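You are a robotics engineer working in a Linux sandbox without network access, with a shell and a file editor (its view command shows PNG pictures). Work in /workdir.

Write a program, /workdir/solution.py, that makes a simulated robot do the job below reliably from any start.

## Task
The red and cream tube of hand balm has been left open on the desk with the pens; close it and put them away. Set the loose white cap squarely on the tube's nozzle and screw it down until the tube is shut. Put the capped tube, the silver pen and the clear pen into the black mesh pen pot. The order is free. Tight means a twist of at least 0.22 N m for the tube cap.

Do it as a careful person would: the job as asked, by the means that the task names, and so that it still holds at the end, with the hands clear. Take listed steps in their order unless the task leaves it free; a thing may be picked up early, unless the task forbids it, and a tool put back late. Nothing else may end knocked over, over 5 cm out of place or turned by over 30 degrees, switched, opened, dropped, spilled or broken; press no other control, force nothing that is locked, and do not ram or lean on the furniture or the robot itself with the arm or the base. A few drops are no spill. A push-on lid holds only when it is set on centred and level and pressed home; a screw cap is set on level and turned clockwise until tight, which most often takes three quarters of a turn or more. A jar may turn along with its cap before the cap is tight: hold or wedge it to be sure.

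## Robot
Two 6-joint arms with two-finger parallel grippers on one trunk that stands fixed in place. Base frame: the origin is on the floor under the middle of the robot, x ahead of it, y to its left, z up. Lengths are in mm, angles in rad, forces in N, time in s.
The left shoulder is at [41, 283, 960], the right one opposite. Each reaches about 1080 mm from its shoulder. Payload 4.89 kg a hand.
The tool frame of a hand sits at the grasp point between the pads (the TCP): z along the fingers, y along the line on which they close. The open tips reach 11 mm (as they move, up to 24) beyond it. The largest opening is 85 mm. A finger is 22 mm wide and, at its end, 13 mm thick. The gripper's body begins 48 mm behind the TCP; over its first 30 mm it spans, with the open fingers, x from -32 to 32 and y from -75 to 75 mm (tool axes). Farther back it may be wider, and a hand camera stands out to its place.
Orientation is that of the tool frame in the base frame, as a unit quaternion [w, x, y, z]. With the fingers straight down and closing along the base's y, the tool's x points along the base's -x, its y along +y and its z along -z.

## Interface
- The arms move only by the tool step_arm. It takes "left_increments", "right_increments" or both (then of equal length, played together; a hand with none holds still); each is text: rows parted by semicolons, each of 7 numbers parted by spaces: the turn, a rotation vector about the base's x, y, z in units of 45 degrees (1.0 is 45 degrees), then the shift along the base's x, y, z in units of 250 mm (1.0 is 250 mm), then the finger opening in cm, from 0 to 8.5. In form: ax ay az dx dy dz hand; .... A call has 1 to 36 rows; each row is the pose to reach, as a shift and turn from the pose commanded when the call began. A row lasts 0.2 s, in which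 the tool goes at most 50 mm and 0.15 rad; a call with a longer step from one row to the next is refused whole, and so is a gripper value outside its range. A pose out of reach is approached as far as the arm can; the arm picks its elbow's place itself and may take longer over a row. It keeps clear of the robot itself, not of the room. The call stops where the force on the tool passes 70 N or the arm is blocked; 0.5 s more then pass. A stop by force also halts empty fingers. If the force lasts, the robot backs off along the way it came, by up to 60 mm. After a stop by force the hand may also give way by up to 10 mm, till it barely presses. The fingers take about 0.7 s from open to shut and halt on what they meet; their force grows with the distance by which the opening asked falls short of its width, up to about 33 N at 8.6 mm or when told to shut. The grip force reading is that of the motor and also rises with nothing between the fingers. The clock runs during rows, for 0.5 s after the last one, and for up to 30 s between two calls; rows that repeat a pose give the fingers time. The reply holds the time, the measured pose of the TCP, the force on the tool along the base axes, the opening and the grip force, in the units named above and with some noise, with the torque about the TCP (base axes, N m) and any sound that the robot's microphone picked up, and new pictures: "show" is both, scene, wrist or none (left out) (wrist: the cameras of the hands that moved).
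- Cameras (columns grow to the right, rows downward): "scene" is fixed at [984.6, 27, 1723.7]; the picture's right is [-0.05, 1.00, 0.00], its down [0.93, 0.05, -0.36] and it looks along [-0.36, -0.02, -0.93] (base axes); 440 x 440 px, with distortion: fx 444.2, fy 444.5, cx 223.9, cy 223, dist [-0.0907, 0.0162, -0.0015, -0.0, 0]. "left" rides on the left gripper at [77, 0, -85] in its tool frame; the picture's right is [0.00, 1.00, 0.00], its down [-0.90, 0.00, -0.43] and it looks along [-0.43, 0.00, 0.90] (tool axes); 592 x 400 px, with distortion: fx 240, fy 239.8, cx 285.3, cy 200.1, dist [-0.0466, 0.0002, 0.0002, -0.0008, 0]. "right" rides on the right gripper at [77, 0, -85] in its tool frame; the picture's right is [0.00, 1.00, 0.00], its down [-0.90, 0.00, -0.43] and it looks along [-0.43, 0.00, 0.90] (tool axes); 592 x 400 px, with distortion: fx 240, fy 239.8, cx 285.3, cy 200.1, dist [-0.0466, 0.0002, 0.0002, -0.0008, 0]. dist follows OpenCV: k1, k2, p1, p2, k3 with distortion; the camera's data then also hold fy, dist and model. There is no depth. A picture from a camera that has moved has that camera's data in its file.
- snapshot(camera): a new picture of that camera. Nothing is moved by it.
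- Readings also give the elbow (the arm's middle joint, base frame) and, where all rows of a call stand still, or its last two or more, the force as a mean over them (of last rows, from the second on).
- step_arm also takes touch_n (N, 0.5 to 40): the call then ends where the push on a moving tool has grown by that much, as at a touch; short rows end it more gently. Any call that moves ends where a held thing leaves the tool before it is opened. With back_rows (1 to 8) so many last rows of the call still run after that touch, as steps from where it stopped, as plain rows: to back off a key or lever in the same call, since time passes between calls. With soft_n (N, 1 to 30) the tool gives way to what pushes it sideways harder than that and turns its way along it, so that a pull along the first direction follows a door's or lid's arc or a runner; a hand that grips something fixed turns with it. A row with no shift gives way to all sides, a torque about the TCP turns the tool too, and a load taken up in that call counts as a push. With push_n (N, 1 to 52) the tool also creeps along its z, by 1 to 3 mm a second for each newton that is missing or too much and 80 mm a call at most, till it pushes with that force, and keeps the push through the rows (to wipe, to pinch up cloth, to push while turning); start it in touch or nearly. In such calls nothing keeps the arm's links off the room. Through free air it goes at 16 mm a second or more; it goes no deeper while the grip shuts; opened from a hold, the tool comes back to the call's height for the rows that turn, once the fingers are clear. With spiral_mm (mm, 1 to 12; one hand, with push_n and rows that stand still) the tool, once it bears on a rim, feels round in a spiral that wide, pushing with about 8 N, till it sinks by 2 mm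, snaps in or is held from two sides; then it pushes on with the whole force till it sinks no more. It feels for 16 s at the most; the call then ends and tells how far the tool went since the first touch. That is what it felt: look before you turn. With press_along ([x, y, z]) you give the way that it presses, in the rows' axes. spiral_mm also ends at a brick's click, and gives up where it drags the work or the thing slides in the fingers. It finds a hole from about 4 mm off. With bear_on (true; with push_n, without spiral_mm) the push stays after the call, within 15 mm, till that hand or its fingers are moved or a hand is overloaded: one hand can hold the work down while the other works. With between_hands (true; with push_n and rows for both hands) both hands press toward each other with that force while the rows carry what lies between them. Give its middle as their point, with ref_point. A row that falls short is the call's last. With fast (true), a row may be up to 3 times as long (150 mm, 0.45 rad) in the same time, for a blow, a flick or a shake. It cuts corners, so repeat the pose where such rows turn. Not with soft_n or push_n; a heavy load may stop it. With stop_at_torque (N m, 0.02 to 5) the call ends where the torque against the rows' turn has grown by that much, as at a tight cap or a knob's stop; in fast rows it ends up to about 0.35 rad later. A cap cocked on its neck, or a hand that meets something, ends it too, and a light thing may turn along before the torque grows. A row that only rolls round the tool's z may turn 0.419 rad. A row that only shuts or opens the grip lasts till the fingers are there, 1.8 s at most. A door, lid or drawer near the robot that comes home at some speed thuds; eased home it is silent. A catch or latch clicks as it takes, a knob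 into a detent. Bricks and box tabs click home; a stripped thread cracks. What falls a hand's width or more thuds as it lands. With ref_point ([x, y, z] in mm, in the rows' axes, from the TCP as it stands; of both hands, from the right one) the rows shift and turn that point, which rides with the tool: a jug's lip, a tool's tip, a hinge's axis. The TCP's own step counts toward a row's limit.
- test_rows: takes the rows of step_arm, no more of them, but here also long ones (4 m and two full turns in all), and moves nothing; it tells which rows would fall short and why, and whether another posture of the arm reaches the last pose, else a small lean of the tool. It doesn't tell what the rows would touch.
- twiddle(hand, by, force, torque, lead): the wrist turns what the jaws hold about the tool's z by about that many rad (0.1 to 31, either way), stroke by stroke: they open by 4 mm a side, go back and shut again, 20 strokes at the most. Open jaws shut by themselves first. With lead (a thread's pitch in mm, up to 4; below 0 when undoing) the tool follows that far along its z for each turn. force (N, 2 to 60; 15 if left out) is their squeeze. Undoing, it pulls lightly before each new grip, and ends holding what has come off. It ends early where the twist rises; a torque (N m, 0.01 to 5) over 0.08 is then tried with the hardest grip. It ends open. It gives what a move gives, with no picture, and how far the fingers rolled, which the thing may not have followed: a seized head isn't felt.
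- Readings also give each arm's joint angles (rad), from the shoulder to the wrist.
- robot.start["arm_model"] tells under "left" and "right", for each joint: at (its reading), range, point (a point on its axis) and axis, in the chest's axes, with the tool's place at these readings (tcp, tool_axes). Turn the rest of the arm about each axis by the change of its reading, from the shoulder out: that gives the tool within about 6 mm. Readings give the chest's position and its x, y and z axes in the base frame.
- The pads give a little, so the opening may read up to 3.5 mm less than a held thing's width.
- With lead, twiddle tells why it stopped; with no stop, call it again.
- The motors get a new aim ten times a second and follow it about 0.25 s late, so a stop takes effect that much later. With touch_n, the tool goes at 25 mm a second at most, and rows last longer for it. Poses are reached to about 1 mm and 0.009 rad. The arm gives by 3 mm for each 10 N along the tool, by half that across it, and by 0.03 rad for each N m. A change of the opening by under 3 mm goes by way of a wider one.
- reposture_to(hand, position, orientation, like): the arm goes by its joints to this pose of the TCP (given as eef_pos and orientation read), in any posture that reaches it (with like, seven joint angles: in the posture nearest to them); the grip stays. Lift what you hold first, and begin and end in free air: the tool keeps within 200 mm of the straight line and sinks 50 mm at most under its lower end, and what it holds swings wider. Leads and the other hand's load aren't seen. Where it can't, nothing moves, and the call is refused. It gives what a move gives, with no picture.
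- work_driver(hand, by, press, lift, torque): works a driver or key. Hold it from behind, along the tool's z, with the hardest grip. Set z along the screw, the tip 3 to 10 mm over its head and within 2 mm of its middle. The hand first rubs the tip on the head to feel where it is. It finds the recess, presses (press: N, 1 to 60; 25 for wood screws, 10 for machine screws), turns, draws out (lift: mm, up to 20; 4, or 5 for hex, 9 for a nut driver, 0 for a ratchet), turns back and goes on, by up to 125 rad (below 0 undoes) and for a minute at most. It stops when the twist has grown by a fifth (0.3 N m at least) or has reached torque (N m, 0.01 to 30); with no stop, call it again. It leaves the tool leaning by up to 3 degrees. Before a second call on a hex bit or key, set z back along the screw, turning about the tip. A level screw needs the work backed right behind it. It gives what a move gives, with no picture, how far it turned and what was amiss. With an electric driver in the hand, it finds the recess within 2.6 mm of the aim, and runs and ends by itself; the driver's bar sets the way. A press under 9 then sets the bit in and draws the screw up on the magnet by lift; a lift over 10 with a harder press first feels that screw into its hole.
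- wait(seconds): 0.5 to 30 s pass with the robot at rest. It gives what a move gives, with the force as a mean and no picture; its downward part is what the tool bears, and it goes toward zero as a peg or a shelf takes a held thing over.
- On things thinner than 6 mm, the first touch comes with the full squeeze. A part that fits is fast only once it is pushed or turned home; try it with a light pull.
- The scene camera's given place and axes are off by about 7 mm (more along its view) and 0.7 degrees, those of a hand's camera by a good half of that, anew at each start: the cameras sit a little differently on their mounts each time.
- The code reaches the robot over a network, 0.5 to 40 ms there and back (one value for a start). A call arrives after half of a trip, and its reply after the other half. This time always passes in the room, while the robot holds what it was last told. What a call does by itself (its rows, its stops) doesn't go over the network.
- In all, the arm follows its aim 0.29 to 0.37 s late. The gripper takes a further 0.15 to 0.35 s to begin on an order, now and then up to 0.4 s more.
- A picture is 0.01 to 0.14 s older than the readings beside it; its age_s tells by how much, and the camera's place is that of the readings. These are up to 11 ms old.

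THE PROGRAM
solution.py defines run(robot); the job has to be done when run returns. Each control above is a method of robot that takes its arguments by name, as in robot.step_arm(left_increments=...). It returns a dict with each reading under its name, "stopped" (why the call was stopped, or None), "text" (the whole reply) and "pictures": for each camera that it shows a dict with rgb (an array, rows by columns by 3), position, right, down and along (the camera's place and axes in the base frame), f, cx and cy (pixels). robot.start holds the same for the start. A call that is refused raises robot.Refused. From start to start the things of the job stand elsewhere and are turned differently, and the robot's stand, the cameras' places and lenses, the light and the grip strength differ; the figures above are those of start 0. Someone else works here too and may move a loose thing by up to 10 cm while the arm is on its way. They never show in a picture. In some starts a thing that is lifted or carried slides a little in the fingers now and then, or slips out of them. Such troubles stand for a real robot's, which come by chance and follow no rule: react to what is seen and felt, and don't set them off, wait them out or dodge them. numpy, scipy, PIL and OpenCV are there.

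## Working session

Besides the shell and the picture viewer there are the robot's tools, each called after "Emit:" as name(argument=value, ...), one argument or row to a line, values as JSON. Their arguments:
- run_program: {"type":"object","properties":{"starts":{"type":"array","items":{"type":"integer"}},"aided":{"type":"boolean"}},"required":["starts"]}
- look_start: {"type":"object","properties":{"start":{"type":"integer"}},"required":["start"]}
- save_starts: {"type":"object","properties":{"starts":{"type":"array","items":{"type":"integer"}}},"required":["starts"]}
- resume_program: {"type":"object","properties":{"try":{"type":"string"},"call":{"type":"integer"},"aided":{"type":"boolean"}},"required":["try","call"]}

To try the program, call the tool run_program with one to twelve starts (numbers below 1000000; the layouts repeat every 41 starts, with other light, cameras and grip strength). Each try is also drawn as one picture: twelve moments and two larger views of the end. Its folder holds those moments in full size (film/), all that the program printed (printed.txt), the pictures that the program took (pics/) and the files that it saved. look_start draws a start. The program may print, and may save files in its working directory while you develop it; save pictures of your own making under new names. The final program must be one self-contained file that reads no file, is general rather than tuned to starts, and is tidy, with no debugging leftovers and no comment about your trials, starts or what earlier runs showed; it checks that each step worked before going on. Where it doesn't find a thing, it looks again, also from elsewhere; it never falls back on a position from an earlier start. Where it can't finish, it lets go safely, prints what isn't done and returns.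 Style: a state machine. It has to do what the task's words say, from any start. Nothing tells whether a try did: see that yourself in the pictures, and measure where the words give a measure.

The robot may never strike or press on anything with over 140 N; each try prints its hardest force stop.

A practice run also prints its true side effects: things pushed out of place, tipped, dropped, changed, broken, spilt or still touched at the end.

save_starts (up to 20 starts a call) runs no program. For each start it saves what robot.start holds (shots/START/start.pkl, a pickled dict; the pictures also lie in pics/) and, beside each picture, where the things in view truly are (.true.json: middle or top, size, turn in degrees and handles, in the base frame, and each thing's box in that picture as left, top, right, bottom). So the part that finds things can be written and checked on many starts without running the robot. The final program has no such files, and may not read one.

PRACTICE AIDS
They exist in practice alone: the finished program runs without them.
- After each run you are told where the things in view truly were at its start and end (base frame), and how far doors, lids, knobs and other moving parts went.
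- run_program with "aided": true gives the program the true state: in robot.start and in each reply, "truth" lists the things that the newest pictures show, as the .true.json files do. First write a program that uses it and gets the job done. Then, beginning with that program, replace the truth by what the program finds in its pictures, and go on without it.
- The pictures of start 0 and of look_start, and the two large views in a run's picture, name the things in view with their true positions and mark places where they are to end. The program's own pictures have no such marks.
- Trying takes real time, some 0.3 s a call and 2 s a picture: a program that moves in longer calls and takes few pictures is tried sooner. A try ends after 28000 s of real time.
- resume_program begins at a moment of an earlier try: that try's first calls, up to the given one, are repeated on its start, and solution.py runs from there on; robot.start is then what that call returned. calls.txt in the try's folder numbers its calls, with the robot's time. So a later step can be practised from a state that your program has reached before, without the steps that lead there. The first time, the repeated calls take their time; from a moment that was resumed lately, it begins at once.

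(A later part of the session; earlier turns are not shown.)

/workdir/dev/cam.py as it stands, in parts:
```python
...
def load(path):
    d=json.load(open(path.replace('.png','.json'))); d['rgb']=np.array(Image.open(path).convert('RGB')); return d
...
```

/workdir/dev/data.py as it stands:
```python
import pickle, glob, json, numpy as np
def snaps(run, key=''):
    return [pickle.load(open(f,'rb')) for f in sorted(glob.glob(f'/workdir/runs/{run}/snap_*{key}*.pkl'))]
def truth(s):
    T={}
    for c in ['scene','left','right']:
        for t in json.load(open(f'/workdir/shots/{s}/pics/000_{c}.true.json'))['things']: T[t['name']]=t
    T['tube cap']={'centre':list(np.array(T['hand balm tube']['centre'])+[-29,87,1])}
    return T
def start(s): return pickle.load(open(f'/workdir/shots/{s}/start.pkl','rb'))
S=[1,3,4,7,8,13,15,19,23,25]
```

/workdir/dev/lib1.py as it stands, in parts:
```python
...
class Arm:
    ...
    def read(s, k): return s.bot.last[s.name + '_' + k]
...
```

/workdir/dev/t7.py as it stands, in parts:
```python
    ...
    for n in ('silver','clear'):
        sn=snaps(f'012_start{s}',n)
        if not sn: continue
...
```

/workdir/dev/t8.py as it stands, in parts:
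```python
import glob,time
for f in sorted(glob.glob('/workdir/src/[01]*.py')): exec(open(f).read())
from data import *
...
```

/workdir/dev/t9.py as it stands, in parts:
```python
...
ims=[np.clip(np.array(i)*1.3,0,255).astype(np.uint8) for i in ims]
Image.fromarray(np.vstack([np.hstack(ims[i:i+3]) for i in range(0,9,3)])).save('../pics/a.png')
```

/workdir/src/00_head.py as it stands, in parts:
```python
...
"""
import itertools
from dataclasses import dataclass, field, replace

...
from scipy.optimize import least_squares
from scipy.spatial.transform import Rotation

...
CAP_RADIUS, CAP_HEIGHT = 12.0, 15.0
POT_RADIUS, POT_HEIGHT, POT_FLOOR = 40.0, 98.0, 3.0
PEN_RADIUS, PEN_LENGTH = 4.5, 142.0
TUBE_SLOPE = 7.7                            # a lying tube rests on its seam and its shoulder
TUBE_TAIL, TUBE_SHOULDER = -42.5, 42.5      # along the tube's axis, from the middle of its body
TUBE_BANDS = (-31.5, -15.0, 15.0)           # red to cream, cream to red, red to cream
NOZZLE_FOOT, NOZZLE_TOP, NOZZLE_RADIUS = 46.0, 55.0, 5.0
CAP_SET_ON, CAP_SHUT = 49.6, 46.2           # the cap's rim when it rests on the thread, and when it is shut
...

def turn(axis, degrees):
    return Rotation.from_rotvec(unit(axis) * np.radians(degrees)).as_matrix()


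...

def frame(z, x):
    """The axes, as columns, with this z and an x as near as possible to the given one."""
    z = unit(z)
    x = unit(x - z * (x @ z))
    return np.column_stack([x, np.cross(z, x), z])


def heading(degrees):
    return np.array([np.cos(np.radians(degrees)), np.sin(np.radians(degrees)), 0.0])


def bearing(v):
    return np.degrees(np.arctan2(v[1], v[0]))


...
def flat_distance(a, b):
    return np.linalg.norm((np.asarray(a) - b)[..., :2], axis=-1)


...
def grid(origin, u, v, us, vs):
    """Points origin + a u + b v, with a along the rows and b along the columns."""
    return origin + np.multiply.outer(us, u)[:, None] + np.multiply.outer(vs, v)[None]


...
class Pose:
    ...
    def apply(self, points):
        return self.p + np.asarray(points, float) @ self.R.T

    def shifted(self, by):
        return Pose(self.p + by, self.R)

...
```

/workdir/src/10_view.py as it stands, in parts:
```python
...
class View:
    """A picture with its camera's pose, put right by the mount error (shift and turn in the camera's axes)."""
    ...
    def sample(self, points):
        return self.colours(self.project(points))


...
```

View /workdir/pics/a.png

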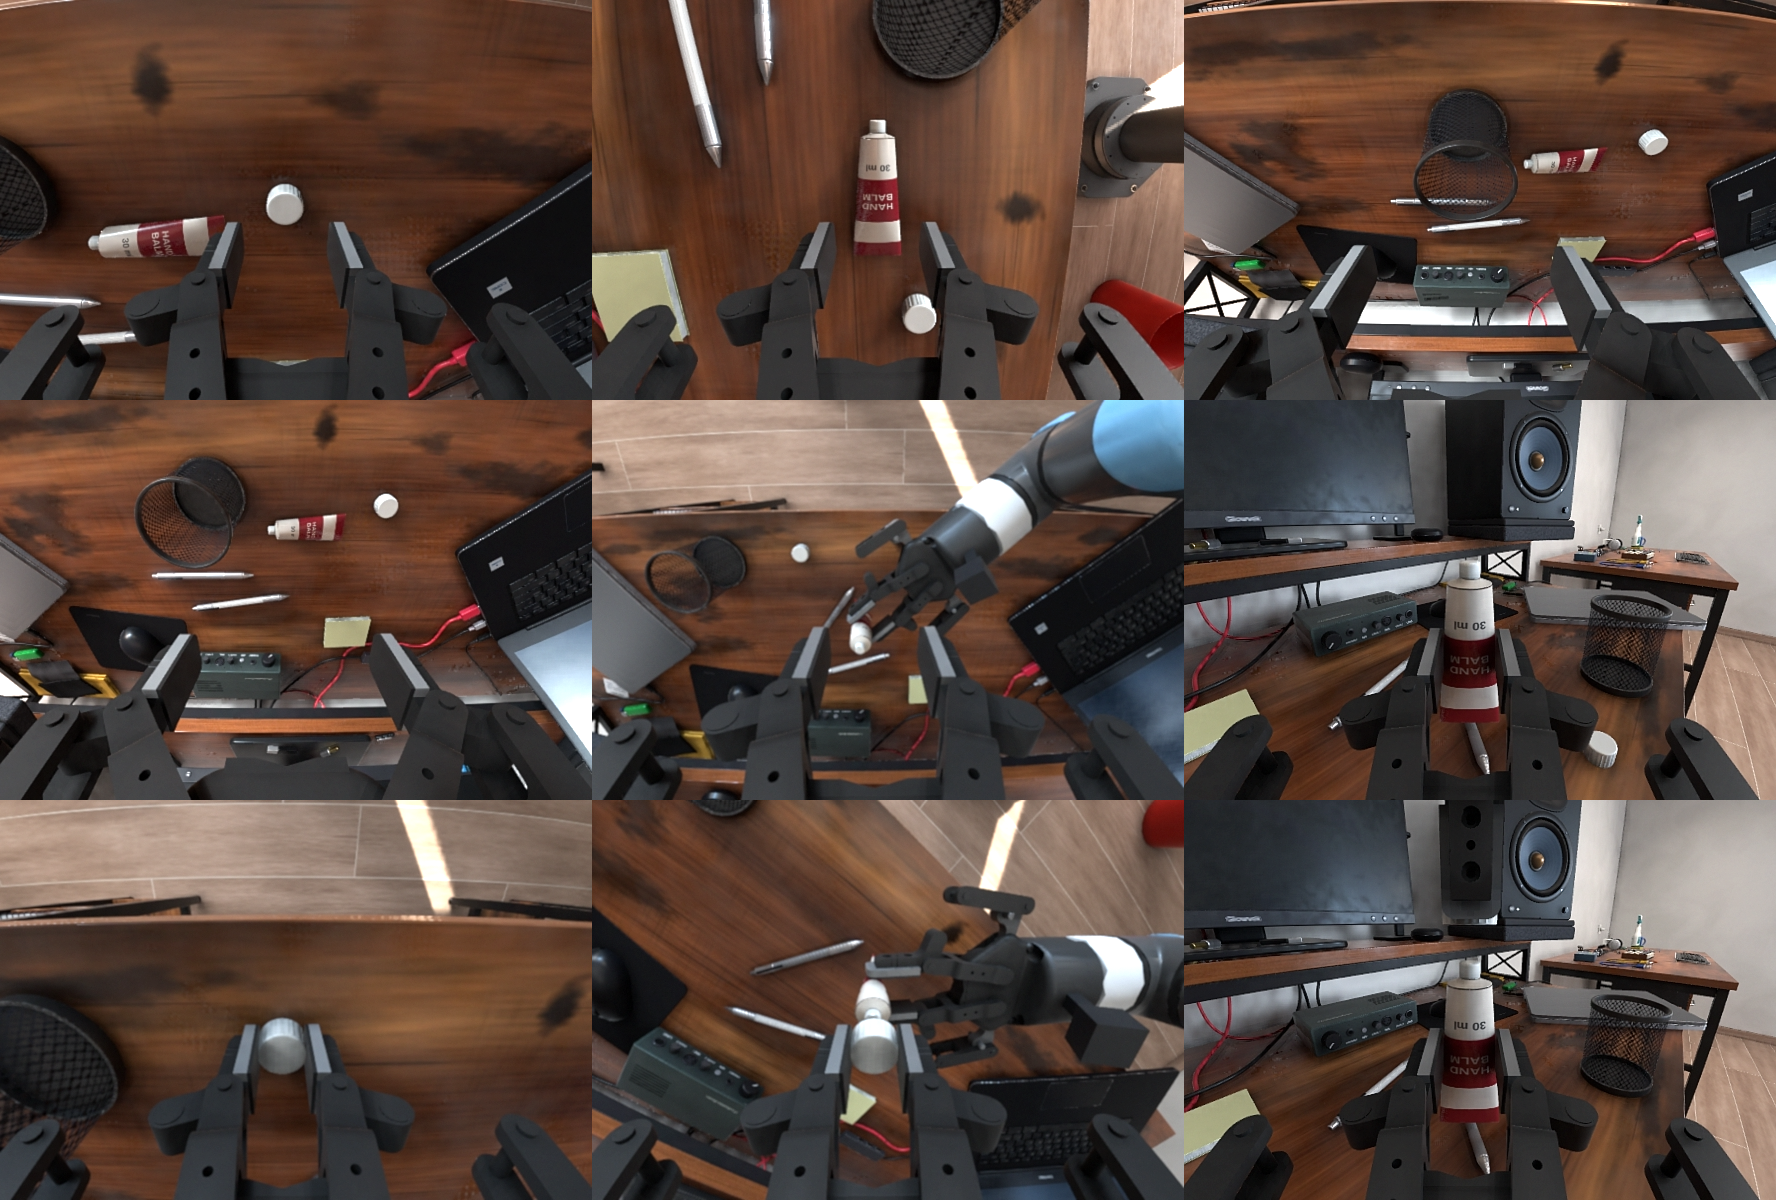

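```bash
cd /workdir/dev && cat > t10.py <<'EOF'
import glob,time
for f in sorted(glob.glob('/workdir/src/[01]*.py')): exec(open(f).read())
from data import *
from PIL import Image
cal=pickle.load(open('cal.pkl','rb'))
free=np.ones((400,592),np.float32); free[232:]=0
out=[]
for z in (753.,):
    acc=[]
    for s in S:
        T=truth(s); c=T['hand balm tube']['centre']; o=np.array([c[0]-149,c[1]-143,z])
        G=grid(o,X,Y,np.arange(-40,520,1.),np.arange(-600,700,1.))
        for h in ('left','right'):
            for d in snaps(f'012_start{s}',h+'_survey'):
                im,ok=View(d['pic'],cal[s][h],free).sample(G); im[~ok]=np.nan; acc.append(im.astype(np.float16))
    A=np.array(acc); M=np.zeros(A.shape[1:],np.float32)
    import warnings; warnings.simplefilter('ignore')
    for r in range(0,A.shape[1],40): M[r:r+40]=np.nan_to_num(np.nanmedian(A[:,r:r+40].astype(np.float32),0))
    im=np.clip(M*2,0,255).astype(np.uint8)
    for x in range(0,520,50): im[x+40,::6]=(0,255,0); cv2.putText(im,str(x),(0,x+38),0,.4,(0,255,0))
    for y in range(-600,700,50): im[::6,y+600]=(0,255,0); cv2.putText(im,str(y),(y+602,12),0,.35,(0,255,0))
    out.append(im)
Image.fromarray(np.vstack(out)).resize((1820,784)).save('../pics/a.png')
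EOF
python3 t10.py
```

```text
(no output)
```

View /workdir/pics/a.png

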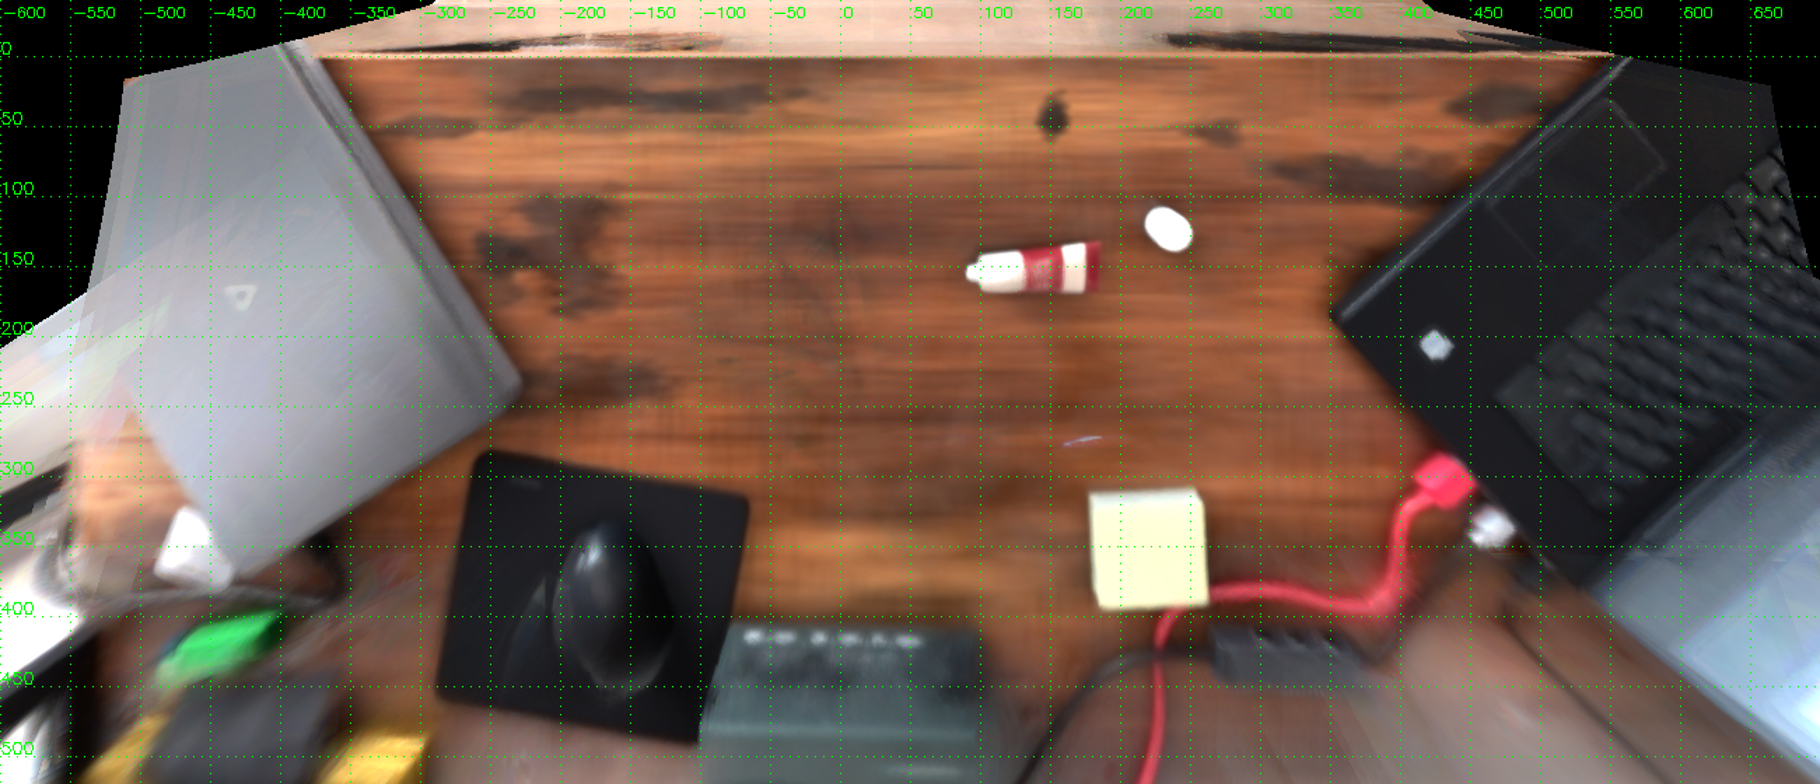

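```bash
cd /workdir && cat > src/30_room.py <<'EOF'
# ---------------------------------------------------------------------------------------------------- the room

@dataclass
class Thing:
    """A thing of the job. The z of its pose runs to the nozzle, the pen's button, the cap's top or the pot's rim."""
    kind: str
    pose: Pose
    length: float = 0.0         # pens only
    capped: bool = False        # the tube only
    score: float = 0.0          # how well the picture matched

    @property
    def p(self):
        return self.pose.p

    @property
    def axis(self):
        return self.pose.z

    def at(self, along):
        return self.p + np.multiply.outer(along, self.axis)

    def moved(self, pose):
        return replace(self, pose=pose)

    def balls(self):
        """Spheres (x, y, z, radius) that cover the thing."""
        if self.kind == "pen":
            return spheres(self.at(np.linspace(-0.5, 0.5, 21) * self.length), PEN_RADIUS + 1)
        if self.kind == "cap":
            return spheres(self.at([0.0]), CAP_RADIUS + 2)
        along = np.linspace(TUBE_TAIL + 3, TUBE_SHOULDER + 6, 10)
        width, depth = tube_section(along)
        radius = np.maximum(depth, 4)
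        side = np.outer(width - radius, self.pose.R[:, 0])
        return np.vstack([spheres(self.at(along) + k * side, radius) for k in (-1, 0, 1)])


def spheres(centres, radius):
    return np.column_stack([centres, np.broadcast_to(radius, len(centres))])


def tube_section(along):
    """Half the width and half the thickness of the tube's body at this place on its axis."""
    ends = [TUBE_TAIL, TUBE_SHOULDER]
    return np.interp(along, ends, [18.0, 11.5]), np.interp(along, ends, [1.0, 11.5])


def lying(kind, place, yaw, desk, **details):
    """A thing that lies on the desk with its axis toward this bearing."""
    height = {"pen": PEN_RADIUS, "tube": 6.3, "cap": CAP_RADIUS}[kind]
    slope = np.radians(TUBE_SLOPE if kind == "tube" else 0)
    axes = frame(heading(yaw) * np.cos(slope) + Z * np.sin(slope), heading(yaw + 90))
    return Thing(kind, Pose(np.r_[place[:2], desk + height], axes), **details)


def standing(kind, place, desk, up=Z):
    return Thing(kind, Pose(np.r_[place[:2], desk + {"cap": CAP_HEIGHT / 2, "pot": 0}[kind]], frame(up, X)))


class Room:
    """The furniture, placed by the desk's origin (on its front edge), and the things last seen on the desk."""

    # Boxes: middle (x, y), yaw, size (x, y), bottom and top, all from the desk's origin.
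    FURNITURE = np.array([
        [400, 0, 0, 800, 1800, -60, 0],         # desk top
        [151, -424, 32, 350, 248, 0, 22],       # closed laptop
        [155, 583, 43, 266, 380, 0, 22],        # open laptop
        [385, -179, -10, 180, 200, 0, 3],       # mouse pad
        [382, -160, 15, 115, 70, 0, 40],        # mouse
        [455, 12, 0, 120, 190, 0, 50],          # audio interface
        [351, 220, 0, 82, 82, 0, 8],            # note pad
        [440, 350, 0, 130, 200, 0, 15],         # hub and cables
        [335, 435, 0, 100, 100, 0, 15],         # plugs
        [271, 694, 43, 90, 380, 0, 260],        # the open laptop's screen
        [600, 0, 0, 376, 1800, 60, 155],        # shelf
        [600, 0, 0, 290, 1800, 0, 520],         # monitor
        [399, -376, -22, 230, 180, 110, 520],   # loudspeaker
    ], float)
    FLAT = slice(1, 7)

    def __init__(self, origin):
        self.origin = np.array(origin, float)
        self.things = []
        self.pot = None

    @property
    def desk(self):
        return self.origin[2]

    @classmethod
    def box_distances(cls, points, boxes):
        """Signed distances from points, given from the desk's origin, to each of the boxes (last axis)."""
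        x, y, yaw, size_x, size_y, bottom, top = boxes.T
        dx, dy, z = points[..., :1] - x, points[..., 1:2] - y, points[..., 2:3]
        c, s = np.cos(np.radians(yaw)), np.sin(np.radians(yaw))
        gaps = np.stack([np.abs(c * dx + s * dy) - size_x / 2, np.abs(c * dy - s * dx) - size_y / 2,
                         np.maximum(bottom - z, z - top)])
        return np.linalg.norm(np.maximum(gaps, 0), axis=0) + np.minimum(gaps.max(0), 0)

    def open_desk(self, points):
        """How far these places are inside the desk's edge and from the clutter on it."""
        local = (np.asarray(points, float) - self.origin) * [1, 1, 0] + Z
        return np.minimum(local[..., 0], self.box_distances(local, self.FURNITURE[1:]).min(-1))

    def pot_distance(self, points, height=POT_HEIGHT):
        side, top = flat_distance(points, self.pot.p) - POT_RADIUS - 1, points[..., 2] - self.desk - height
        return np.hypot(np.maximum(side, 0), np.maximum(top, 0)) + np.minimum(np.maximum(side, top), 0)

    def clearance(self, balls, but=(), desk=True, others=np.zeros((0, 4))):
        """The least gap from these spheres to the furniture, to the things (except `but`) and to other spheres."""
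        points, radii = balls[:, :3], balls[:, 3]
        gaps = self.box_distances(points - self.origin, self.FURNITURE[0 if desk else 1:]).min(-1)
        if self.pot is not None and not any(self.pot is b for b in but):
            gaps = np.minimum(gaps, self.pot_distance(points))
        others = np.vstack([others] + [t.balls() for t in self.things if not any(t is b for b in but)])
        reach = others[:, 3:] + radii.max() + 30
        near = others[((others[:, :3] > points.min(0) - reach) & (others[:, :3] < points.max(0) + reach)).all(1)]
        if len(near):
            gaps = np.minimum(gaps, (cdist(points, near[:, :3]) - near[:, 3]).min(1))
        return (gaps - radii).min()


EOF
cat > src/40_arm.py <<'EOF'
# ---------------------------------------------------------------------------------------------------- the arms

def tip_reach(opening):
    """How far the fingertips stand out beyond the TCP."""
    return np.sqrt(57.0 ** 2 - (opening / 2 - 6) ** 2) - 32.8


def hand_boxes(opening):
    """Boxes (low and high corner, tool axes) that cover the fingers and the gripper's body."""
    w, tip = opening / 2, tip_reach(opening)
    finger = [((-11, w, tip - 40), (11, w + 13, tip)), ((-18, w, tip - 70), (18, w + 36, tip - 38)),
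              ((-12, 50, -50), (12, 75, -28))]
    mirrored = [((a[0], -b[1], a[2]), (b[0], -a[1], b[2])) for a, b in finger]
    return finger + mirrored + [((-32, -75, -85), (32, 75, -48))]


@functools.lru_cache(None)
def hand_balls(opening):
    """Points on the hand and on its camera, as spheres without a radius."""
    parts = []
    for low, high in hand_boxes(opening) + [((54, -20, -108), (100, 20, -62))]:
        steps = [np.linspace(a, b, int(np.ceil((b - a) / 14)) + 1) for a, b in zip(low, high)]
        points = np.array(list(itertools.product(*steps)))
        parts.append(points[((points == low) | (points == high)).any(1)])
    return spheres(np.vstack(parts), 0.0)


def carried(pose, balls):
    return spheres(pose.apply(balls[:, :3]), balls[:, 3])


class Kinematics:
    """One arm's joints. The right arm is the left one mirrored."""
    SHOULDER = np.array([60.0, 420.0, 960.0])
    UPPER, FORE, WRIST_1, WRIST_2, TOOL = 425.0, 392.0, 134.0, 100.0, 242.1
    LOW = np.array([-2.9, -1.6, 0.15, -1.1, 0.17, -3.0])      # inside the limits, and off the singular poses
    HIGH = np.array([2.9, 1.9, 2.8, 4.7, 2.9, 3.0])

    def __init__(self, side):
        self.mirror = np.array([1.0, side, 1.0])
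        self.shoulder = self.SHOULDER * self.mirror

    def mirrored(self, pose):
        return Pose(pose.p * self.mirror, pose.R * np.outer(self.mirror, self.mirror))

    @staticmethod
    def plane(swing):
        """The way out along the arm, and the axis of its shoulder, elbow and first wrist joint."""
        return np.array([np.cos(swing), -np.sin(swing), 0]), np.array([np.sin(swing), np.cos(swing), 0])

    def joints(self, pose, limits=True):
        """The joint angles that reach this pose, or None."""
        pose = self.mirrored(pose)
        x, z = pose.R[:, 0], pose.z
        wrist = pose.p - self.TOOL * z - self.SHOULDER
        swing = -np.arctan2(wrist[1], wrist[0]) - np.arcsin(min(self.WRIST_1 / np.hypot(*wrist[:2]), 1))
        out, side = self.plane(swing)
        pitch = np.arctan2(-z @ out, -z[2])
        link = out * np.cos(pitch) - Z * np.sin(pitch)
        far, high = (wrist - self.WRIST_2 * link) @ np.column_stack([out, Z])
        cosine = (far ** 2 + high ** 2 - self.UPPER ** 2 - self.FORE ** 2) / (2 * self.UPPER * self.FORE)
        elbow = np.arccos(np.clip(cosine, -1, 1))
        lift = np.arctan2(far, high) - np.arctan2(self.FORE * np.sin(elbow), self.UPPER + self.FORE * np.cos(elbow))
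        q = np.array([swing, lift, elbow, lift + elbow - pitch, np.arccos(np.clip(-z @ side, -1, 1)),
                      np.arctan2(x @ cross(z, link), -x @ link)])
        return q if not limits or ((q > self.LOW) & (q < self.HIGH)).all() else None

    def chain(self, q):
        """The elbow, the three wrist joints and the tool's pose."""
        out, side = self.plane(q[0])
        pitch = q[1] + q[2] - q[3]
        link = out * np.cos(pitch) - Z * np.sin(pitch)
        z = np.sin(q[4]) * (-out * np.sin(pitch) - Z * np.cos(pitch)) - np.cos(q[4]) * side
        x = np.sin(q[5]) * cross(z, link) - np.cos(q[5]) * link
        steps = [self.SHOULDER + self.UPPER * (out * np.sin(q[1]) + Z * np.cos(q[1])),
                 self.FORE * (out * np.sin(q[1] + q[2]) + Z * np.cos(q[1] + q[2])),
                 -self.WRIST_1 * side, self.WRIST_2 * link, self.TOOL * z]
        places = np.cumsum(steps, 0)
        return places[:4] * self.mirror, self.mirrored(Pose(places[4], np.column_stack([x, cross(z, x), z])))

    def link_balls(self, q):
        """Spheres that cover the forearm, the wrist and the hand's housing."""
        (elbow, first, second, third), tool = self.chain(q)
        runs = [(elbow, first, 9, 55), (first + 0.1 * (first - second), second, 4, 58),
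                (second + 0.2 * (second - third), third, 4, 54),
                (third - 20 * tool.z, tool.p - 105 * tool.z, 7, np.linspace(54, 44, 7))]
        return np.vstack([spheres(np.linspace(a, b, count), radius) for a, b, count, radius in runs])

    def line(self, a, b, step=45.0, spin=0.13):
        """Poses from a to b, one for each row: the TCP goes straight, and the tool turns as the joints would."""
        start, end = self.joints(a, limits=False), self.joints(b, limits=False)
        count = 1
        while True:
            poses = [a] + [Pose(a.p + t * (b.p - a.p), self.chain(start + t * (end - start))[1].R)
                           for t in np.arange(1, count) / count] + [b]
            need = max(max(np.linalg.norm(v.p - u.p) / step, turned(u.R, v.R) / spin)
                       for u, v in zip(poses, poses[1:]))
            if need <= 1:
                return poses[1:]
            count = max(count + 1, int(np.ceil(count * need)))


EOF
python3 - <<'EOF'
import re
p='/workdir/src/00_head.py'
s=open(p).read()
s=s.replace("import itertools\n","import functools\nimport itertools\n").replace("from scipy.spatial.transform","from scipy.spatial.distance import cdist\nfrom scipy.spatial.transform")
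s=s.replace('''def turn(axis, degrees):''','''def cross(a, b):
    return np.array([a[1] * b[2] - a[2] * b[1], a[2] * b[0] - a[0] * b[2], a[0] * b[1] - a[1] * b[0]])


def turn(axis, degrees):''')
s=s.replace('''def frame(z, x):''','''def turned(a, b):
    """The angle between two orientations, in rad."""
    return np.arccos(np.clip(((a * b).sum() - 1) / 2, -1, 1))


def frame(z, x):''').replace("np.cross(z, x), z])","cross(z, x), z])")
s=s.replace('''TUBE_TAIL, TUBE_SHOULDER = -42.5, 42.5 ''','''TUBE_TAIL, TUBE_SHOULDER = -43.0, 42.5 ''').replace("(-31.5, -15.0, 15.0)","(-32.3, -15.5, 15.0)").replace("46.0, 55.0, 5.0","46.0, 53.7, 5.2")
open(p,'w').write(s)
EOF
cat > dev/load.py <<'EOF'
import glob,time,sys
for f in sorted(glob.glob('/workdir/src/[0-9]*.py')): exec(compile(open(f).read(),f,'exec'))
from data import *
from PIL import Image
np.set_printoptions(suppress=True,precision=2,linewidth=170)
cal=pickle.load(open('/workdir/dev/cal.pkl','rb'))
def true_room(s):
    T=truth(s); c=T['hand balm tube']['centre']; room=Room([c[0]-149,c[1]-143,752.5])
    room.pot=standing('pot',T['pen pot']['centre'],752.5)
    room.things=[lying('tube',c,-91,752.5),standing('cap',T['tube cap']['centre'],752.5)]+[lying('pen',T[n]['centre'],T[n]['yaw'],752.5,length=L) for n,L in (('silver pen',147),('clear pen',159))]
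    return room
def tool(d,h):
    w,x,y,z=d['read'][h+'_orientation']; return Pose(np.array(d['read'][h+'_eef_pos']),Rotation.from_quat([x,y,z,w]).as_matrix())
EOF
cat > dev/t11.py <<'EOF'
from load import *
K={'L':Kinematics(1),'R':Kinematics(-1)}
def grasp(point,yaw,tilt,side,opening,desk):
    R=frame(-Z*np.cos(np.radians(tilt))+heading(yaw)*np.sin(np.radians(tilt)),side*heading(yaw))
    tip=tip_reach(opening); p=np.r_[point[:2],desk+11*abs(np.sin(np.radians(tilt)))]-tip*R[:,2]
    return Pose(p,R)
def ok(k,g,room,pen,opening):
    for lift in (6,40):
        G=g.shifted(lift*Z); q=k.joints(G)
        if q is None: return False
        if room.clearance(np.vstack([k.link_balls(q),carried(G,hand_balls(opening))]),but=[pen])<5: return False
    return k.joints(g) is not None
for s in range(30):
    room=true_room(s)
    for pen in room.things[2:]:
        yaw=bearing(-pen.axis); res=[]
        for h,k in K.items():
            for side in (1,-1):
                t=[tilt for tilt in (10,20,30,40,50) if any(ok(k,grasp(pen.at(pen.length/2-d),yaw,tilt,side,26,room.desk),room,pen,26) for d in (30,40))]
                if t: res.append(f'{h}{"+" if side>0 else "-"}{t[0]}-{t[-1]}')
        extra=''
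        if not res:
            for skew in (0,15,30,45,60):
                n=[(h,d,tilt) for h,k in K.items() for side in (1,-1) for sg in (1,-1) for d in (-45,-20,0,20,45) for tilt in (-50,-40,-30,-15,0,15,30,40,50) if ok(k,grasp(pen.at(d),yaw+sg*skew,tilt,side,26+skew/3,room.desk),room,pen,26+skew/3)]
                if n: extra=f'skew {skew}: {len(n)} {sorted(n,key=lambda a:abs(a[1])+abs(a[2]))[0]}'; break
            else: extra='NONE'
        print(s,pen.p[:2],round(yaw),' '.join(res),extra)
EOF
cd dev && time python3 t11.py
```

```text
0 [827.  35.] 145  skew 0: 148 ('L', 0, 0)
0 [932.  59.] -71 L+10-50 L-10-40 
1 [882. -87.] -71  skew 0: 50 ('R', 0, 0)
1 [917. 131.] -91 L+10-50 L-10-40 
2 [920. -58.] 90  skew 0: 46 ('R', -20, 15)
2 [1003.  -29.] -144  skew 0: 18 ('R', 0, -30)
3 [986. -39.] 27 R+10-40 R-10-20 
3 [1004.  180.] 109  skew 0: 44 ('L', 0, -30)
4 [ 927. -100.] -156  skew 15: 15 ('R', 20, -15)
4 [969.  30.] 91  skew 0: 8 ('L', -20, -50)
5 [ 873. -105.] -105 L+50-50 
5 [947.  39.] -50 L+10-50 L-10-40 
6 [883. -59.] 74  skew 0: 12 ('R', 0, 0)
6 [978.  65.] -81 L+30-50 L-30-40 
7 [957.  48.] 156  skew 0: 58 ('L', 0, -15)
7 [894. 223.] 61 L+10-50 L-10-40 R+30-40 R-30-40 
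8 [970. -58.] 90 R+40-50 R-40-40 
8 [1022.  -10.] 100  skew 15: 4 ('L', -20, -50)
9 [ 912. -148.] 96 R+10-10 R-10-10 
9 [956.  36.] -112  skew 0: 26 ('R', 0, -30)
10 [933. -94.] 59  skew 0: 12 ('R', -20, 15)
10 [979.  -7.] 177  skew 0: 60 ('L', -20, -30)
11 [ 921. -142.] -81  skew 0: 98 ('R', 0, 0)
11 [982. 106.] -62 L+10-50 L-10-40 
12 [864. -92.] -89 L+20-50 L-20-40 
12 [957.  32.] -113  skew 0: 36 ('R', 0, -30)
13 [ 908. -121.] 79  skew 0: 8 ('R', -20, 0)
13 [1023.  -40.] 46 R+20-30 R-20-30 
14 [ 956. -158.] -84  skew 0: 4 ('R', 20, -30)
14 [979.  43.] 31 L+20-30 R+20-30 
15 [866. -57.] 78 R+10-50 R-10-40 
15 [925.  38.] -90 L+10-50 L-10-40 
16 [1006. -140.] -90  skew 15: 10 ('R', 0, -40)
16 [1022.   38.] 5 L+20-50 L-20-40 R+30-50 R-30-40 
17 [ 972. -116.] -111  skew 0: 30 ('R', 0, -15)
17 [985.  60.] 47 R+20-40 R-20-40 
18 [927.   2.] 161  skew 0: 46 ('L', 0, -15)
18 [983. 172.] -82 L+20-50 L-20-30 
19 [1009.  -44.] -169  skew 15: 7 ('R', 20, -30)
19 [1009.   86.] 165  skew 0: 18 ('L', 0, -30)
20 [918.  45.] -27  skew 0: 60 ('L', 0, 15)
20 [963. 168.] 81  skew 15: 40 ('L', 0, -15)
21 [975.   6.] -131  skew 0: 32 ('R', 0, -30)
21 [936. 186.] 86  skew 0: 94 ('L', 0, 0)
22 [997. -26.] 105  skew 0: 8 ('L', -20, -50)
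22 [1005.   78.] -5 L-10-40 
23 [921. -40.] 5  skew 15: 6 ('L', 45, 40)
23 [891.  13.] 10 L+10-50 L-10-40 R+10-50 R-10-40 
24 [970. -58.] 90 R+40-50 R-40-40 
24 [1033.  -19.] 117  skew 0: 6 ('L', -45, -40)
25 [1043.  -40.] 38  NONE
25 [1012.  131.] 100  skew 0: 10 ('L', 0, -50)
26 [ 889. -153.] -93 L+40-50 L-40-40 R+10-10 R-10-10 
26 [1017.  -91.] -149  skew 0: 20 ('R', 0, -30)
27 [1028.  -51.] 122  skew 0: 8 ('L', -20, -50)
27 [987. 154.] -73 L+10-50 L-10-30 
28 [965.  93.] 131  skew 0: 62 ('L', 0, -15)
28 [935. 231.] -67 L+10-50 L-10-30 
29 [ 862. -230.] -101 R+10-30 R-10-30 
29 [935.  26.] 177  skew 0: 94 ('L', 0, -15)
real	0m22.126s
user	0m21.945s
sys	0m0.156s
```

```bash
cd /workdir/dev && cat > t12.py <<'EOF'
exec(open('t11.py').read().split('for s in range')[0])
room=true_room(25); pen=room.things[2] if room.things[2].p[0]>1030 else room.things[3]
print(room.origin,room.pot.p,pen.p,pen.length,bearing(-pen.axis))
rng=np.random.default_rng(0); res=[]
for i in range(30000):
    h=rng.choice(['L','R']); k=K[h]; d=rng.uniform(-62,62); skew=rng.uniform(-60,60); tilt=rng.uniform(-60,60); side=rng.choice([1,-1])
    g=grasp(pen.at(d),bearing(-pen.axis)+skew,tilt,side,26+abs(skew)//15*5,room.desk)
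    q=k.joints(g)
    if q is None: continue
    G=g.shifted(6*Z); q=k.joints(G)
    if q is None: continue
    res.append((room.clearance(np.vstack([k.link_balls(q),carried(G,hand_balls(26+abs(skew)//15*5))]),but=[pen],desk=False),h,d,skew,tilt,side,q[2]))
res.sort(reverse=True)
for r in res[:25]: print(r[1],np.array([r[0],*r[2:]]))
EOF
python3 t12.py
```

```text
[750.  -50.  752.5] [916.  -81.  752.5] [1043.  -40.  757.] 147 38.00000000000001
R [-10.08  15.04   1.47  30.94   1.     0.21]
R [-10.7   41.31 -10.47  21.8    1.     0.19]
R [-11.9    9.29   2.36  32.76   1.     0.19]
R [-12.14   7.18   2.6   33.95   1.     0.22]
R [-12.23  32.16 -16.78  24.24   1.     0.2 ]
R [-12.44   7.64  -3.31  32.91   1.     0.24]
R [-12.51   0.43 -10.27  33.56   1.     0.18]
R [-12.57  23.32  -6.27  28.04   1.     0.27]
R [-12.74  15.28   3.64  32.77  -1.     0.29]
R [-13.01  -3.74   2.29  39.33   1.     0.27]
R [-13.12  17.82   2.93  31.24   1.     0.26]
R [-13.43 -13.38   6.97  47.15   1.     0.28]
R [-13.67 -18.22  -8.15  41.07   1.     0.18]
R [-13.87  44.68 -36.47  23.04   1.     0.23]
R [-14.21  34.37  -0.19  24.86   1.     0.21]
R [-14.48  32.81  -4.48  25.95   1.     0.29]
R [-14.58   5.59   4.12  36.61  -1.     0.29]
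R [-14.6   37.99  -8.81  26.07   1.     0.39]
R [-14.7   14.52   6.54  32.44   1.     0.21]
R [-14.89  -1.     3.56  40.29  -1.     0.33]
R [-14.91  16.85   4.71  32.79  -1.     0.3 ]
R [-15.   -14.37  10.76  48.84   1.     0.21]
R [-15.08  -4.56  -6.46  37.23   1.     0.26]
R [-15.3   26.51  -1.09  28.59   1.     0.31]
R [-15.43  -8.64 -14.78  37.35   1.     0.22]
```

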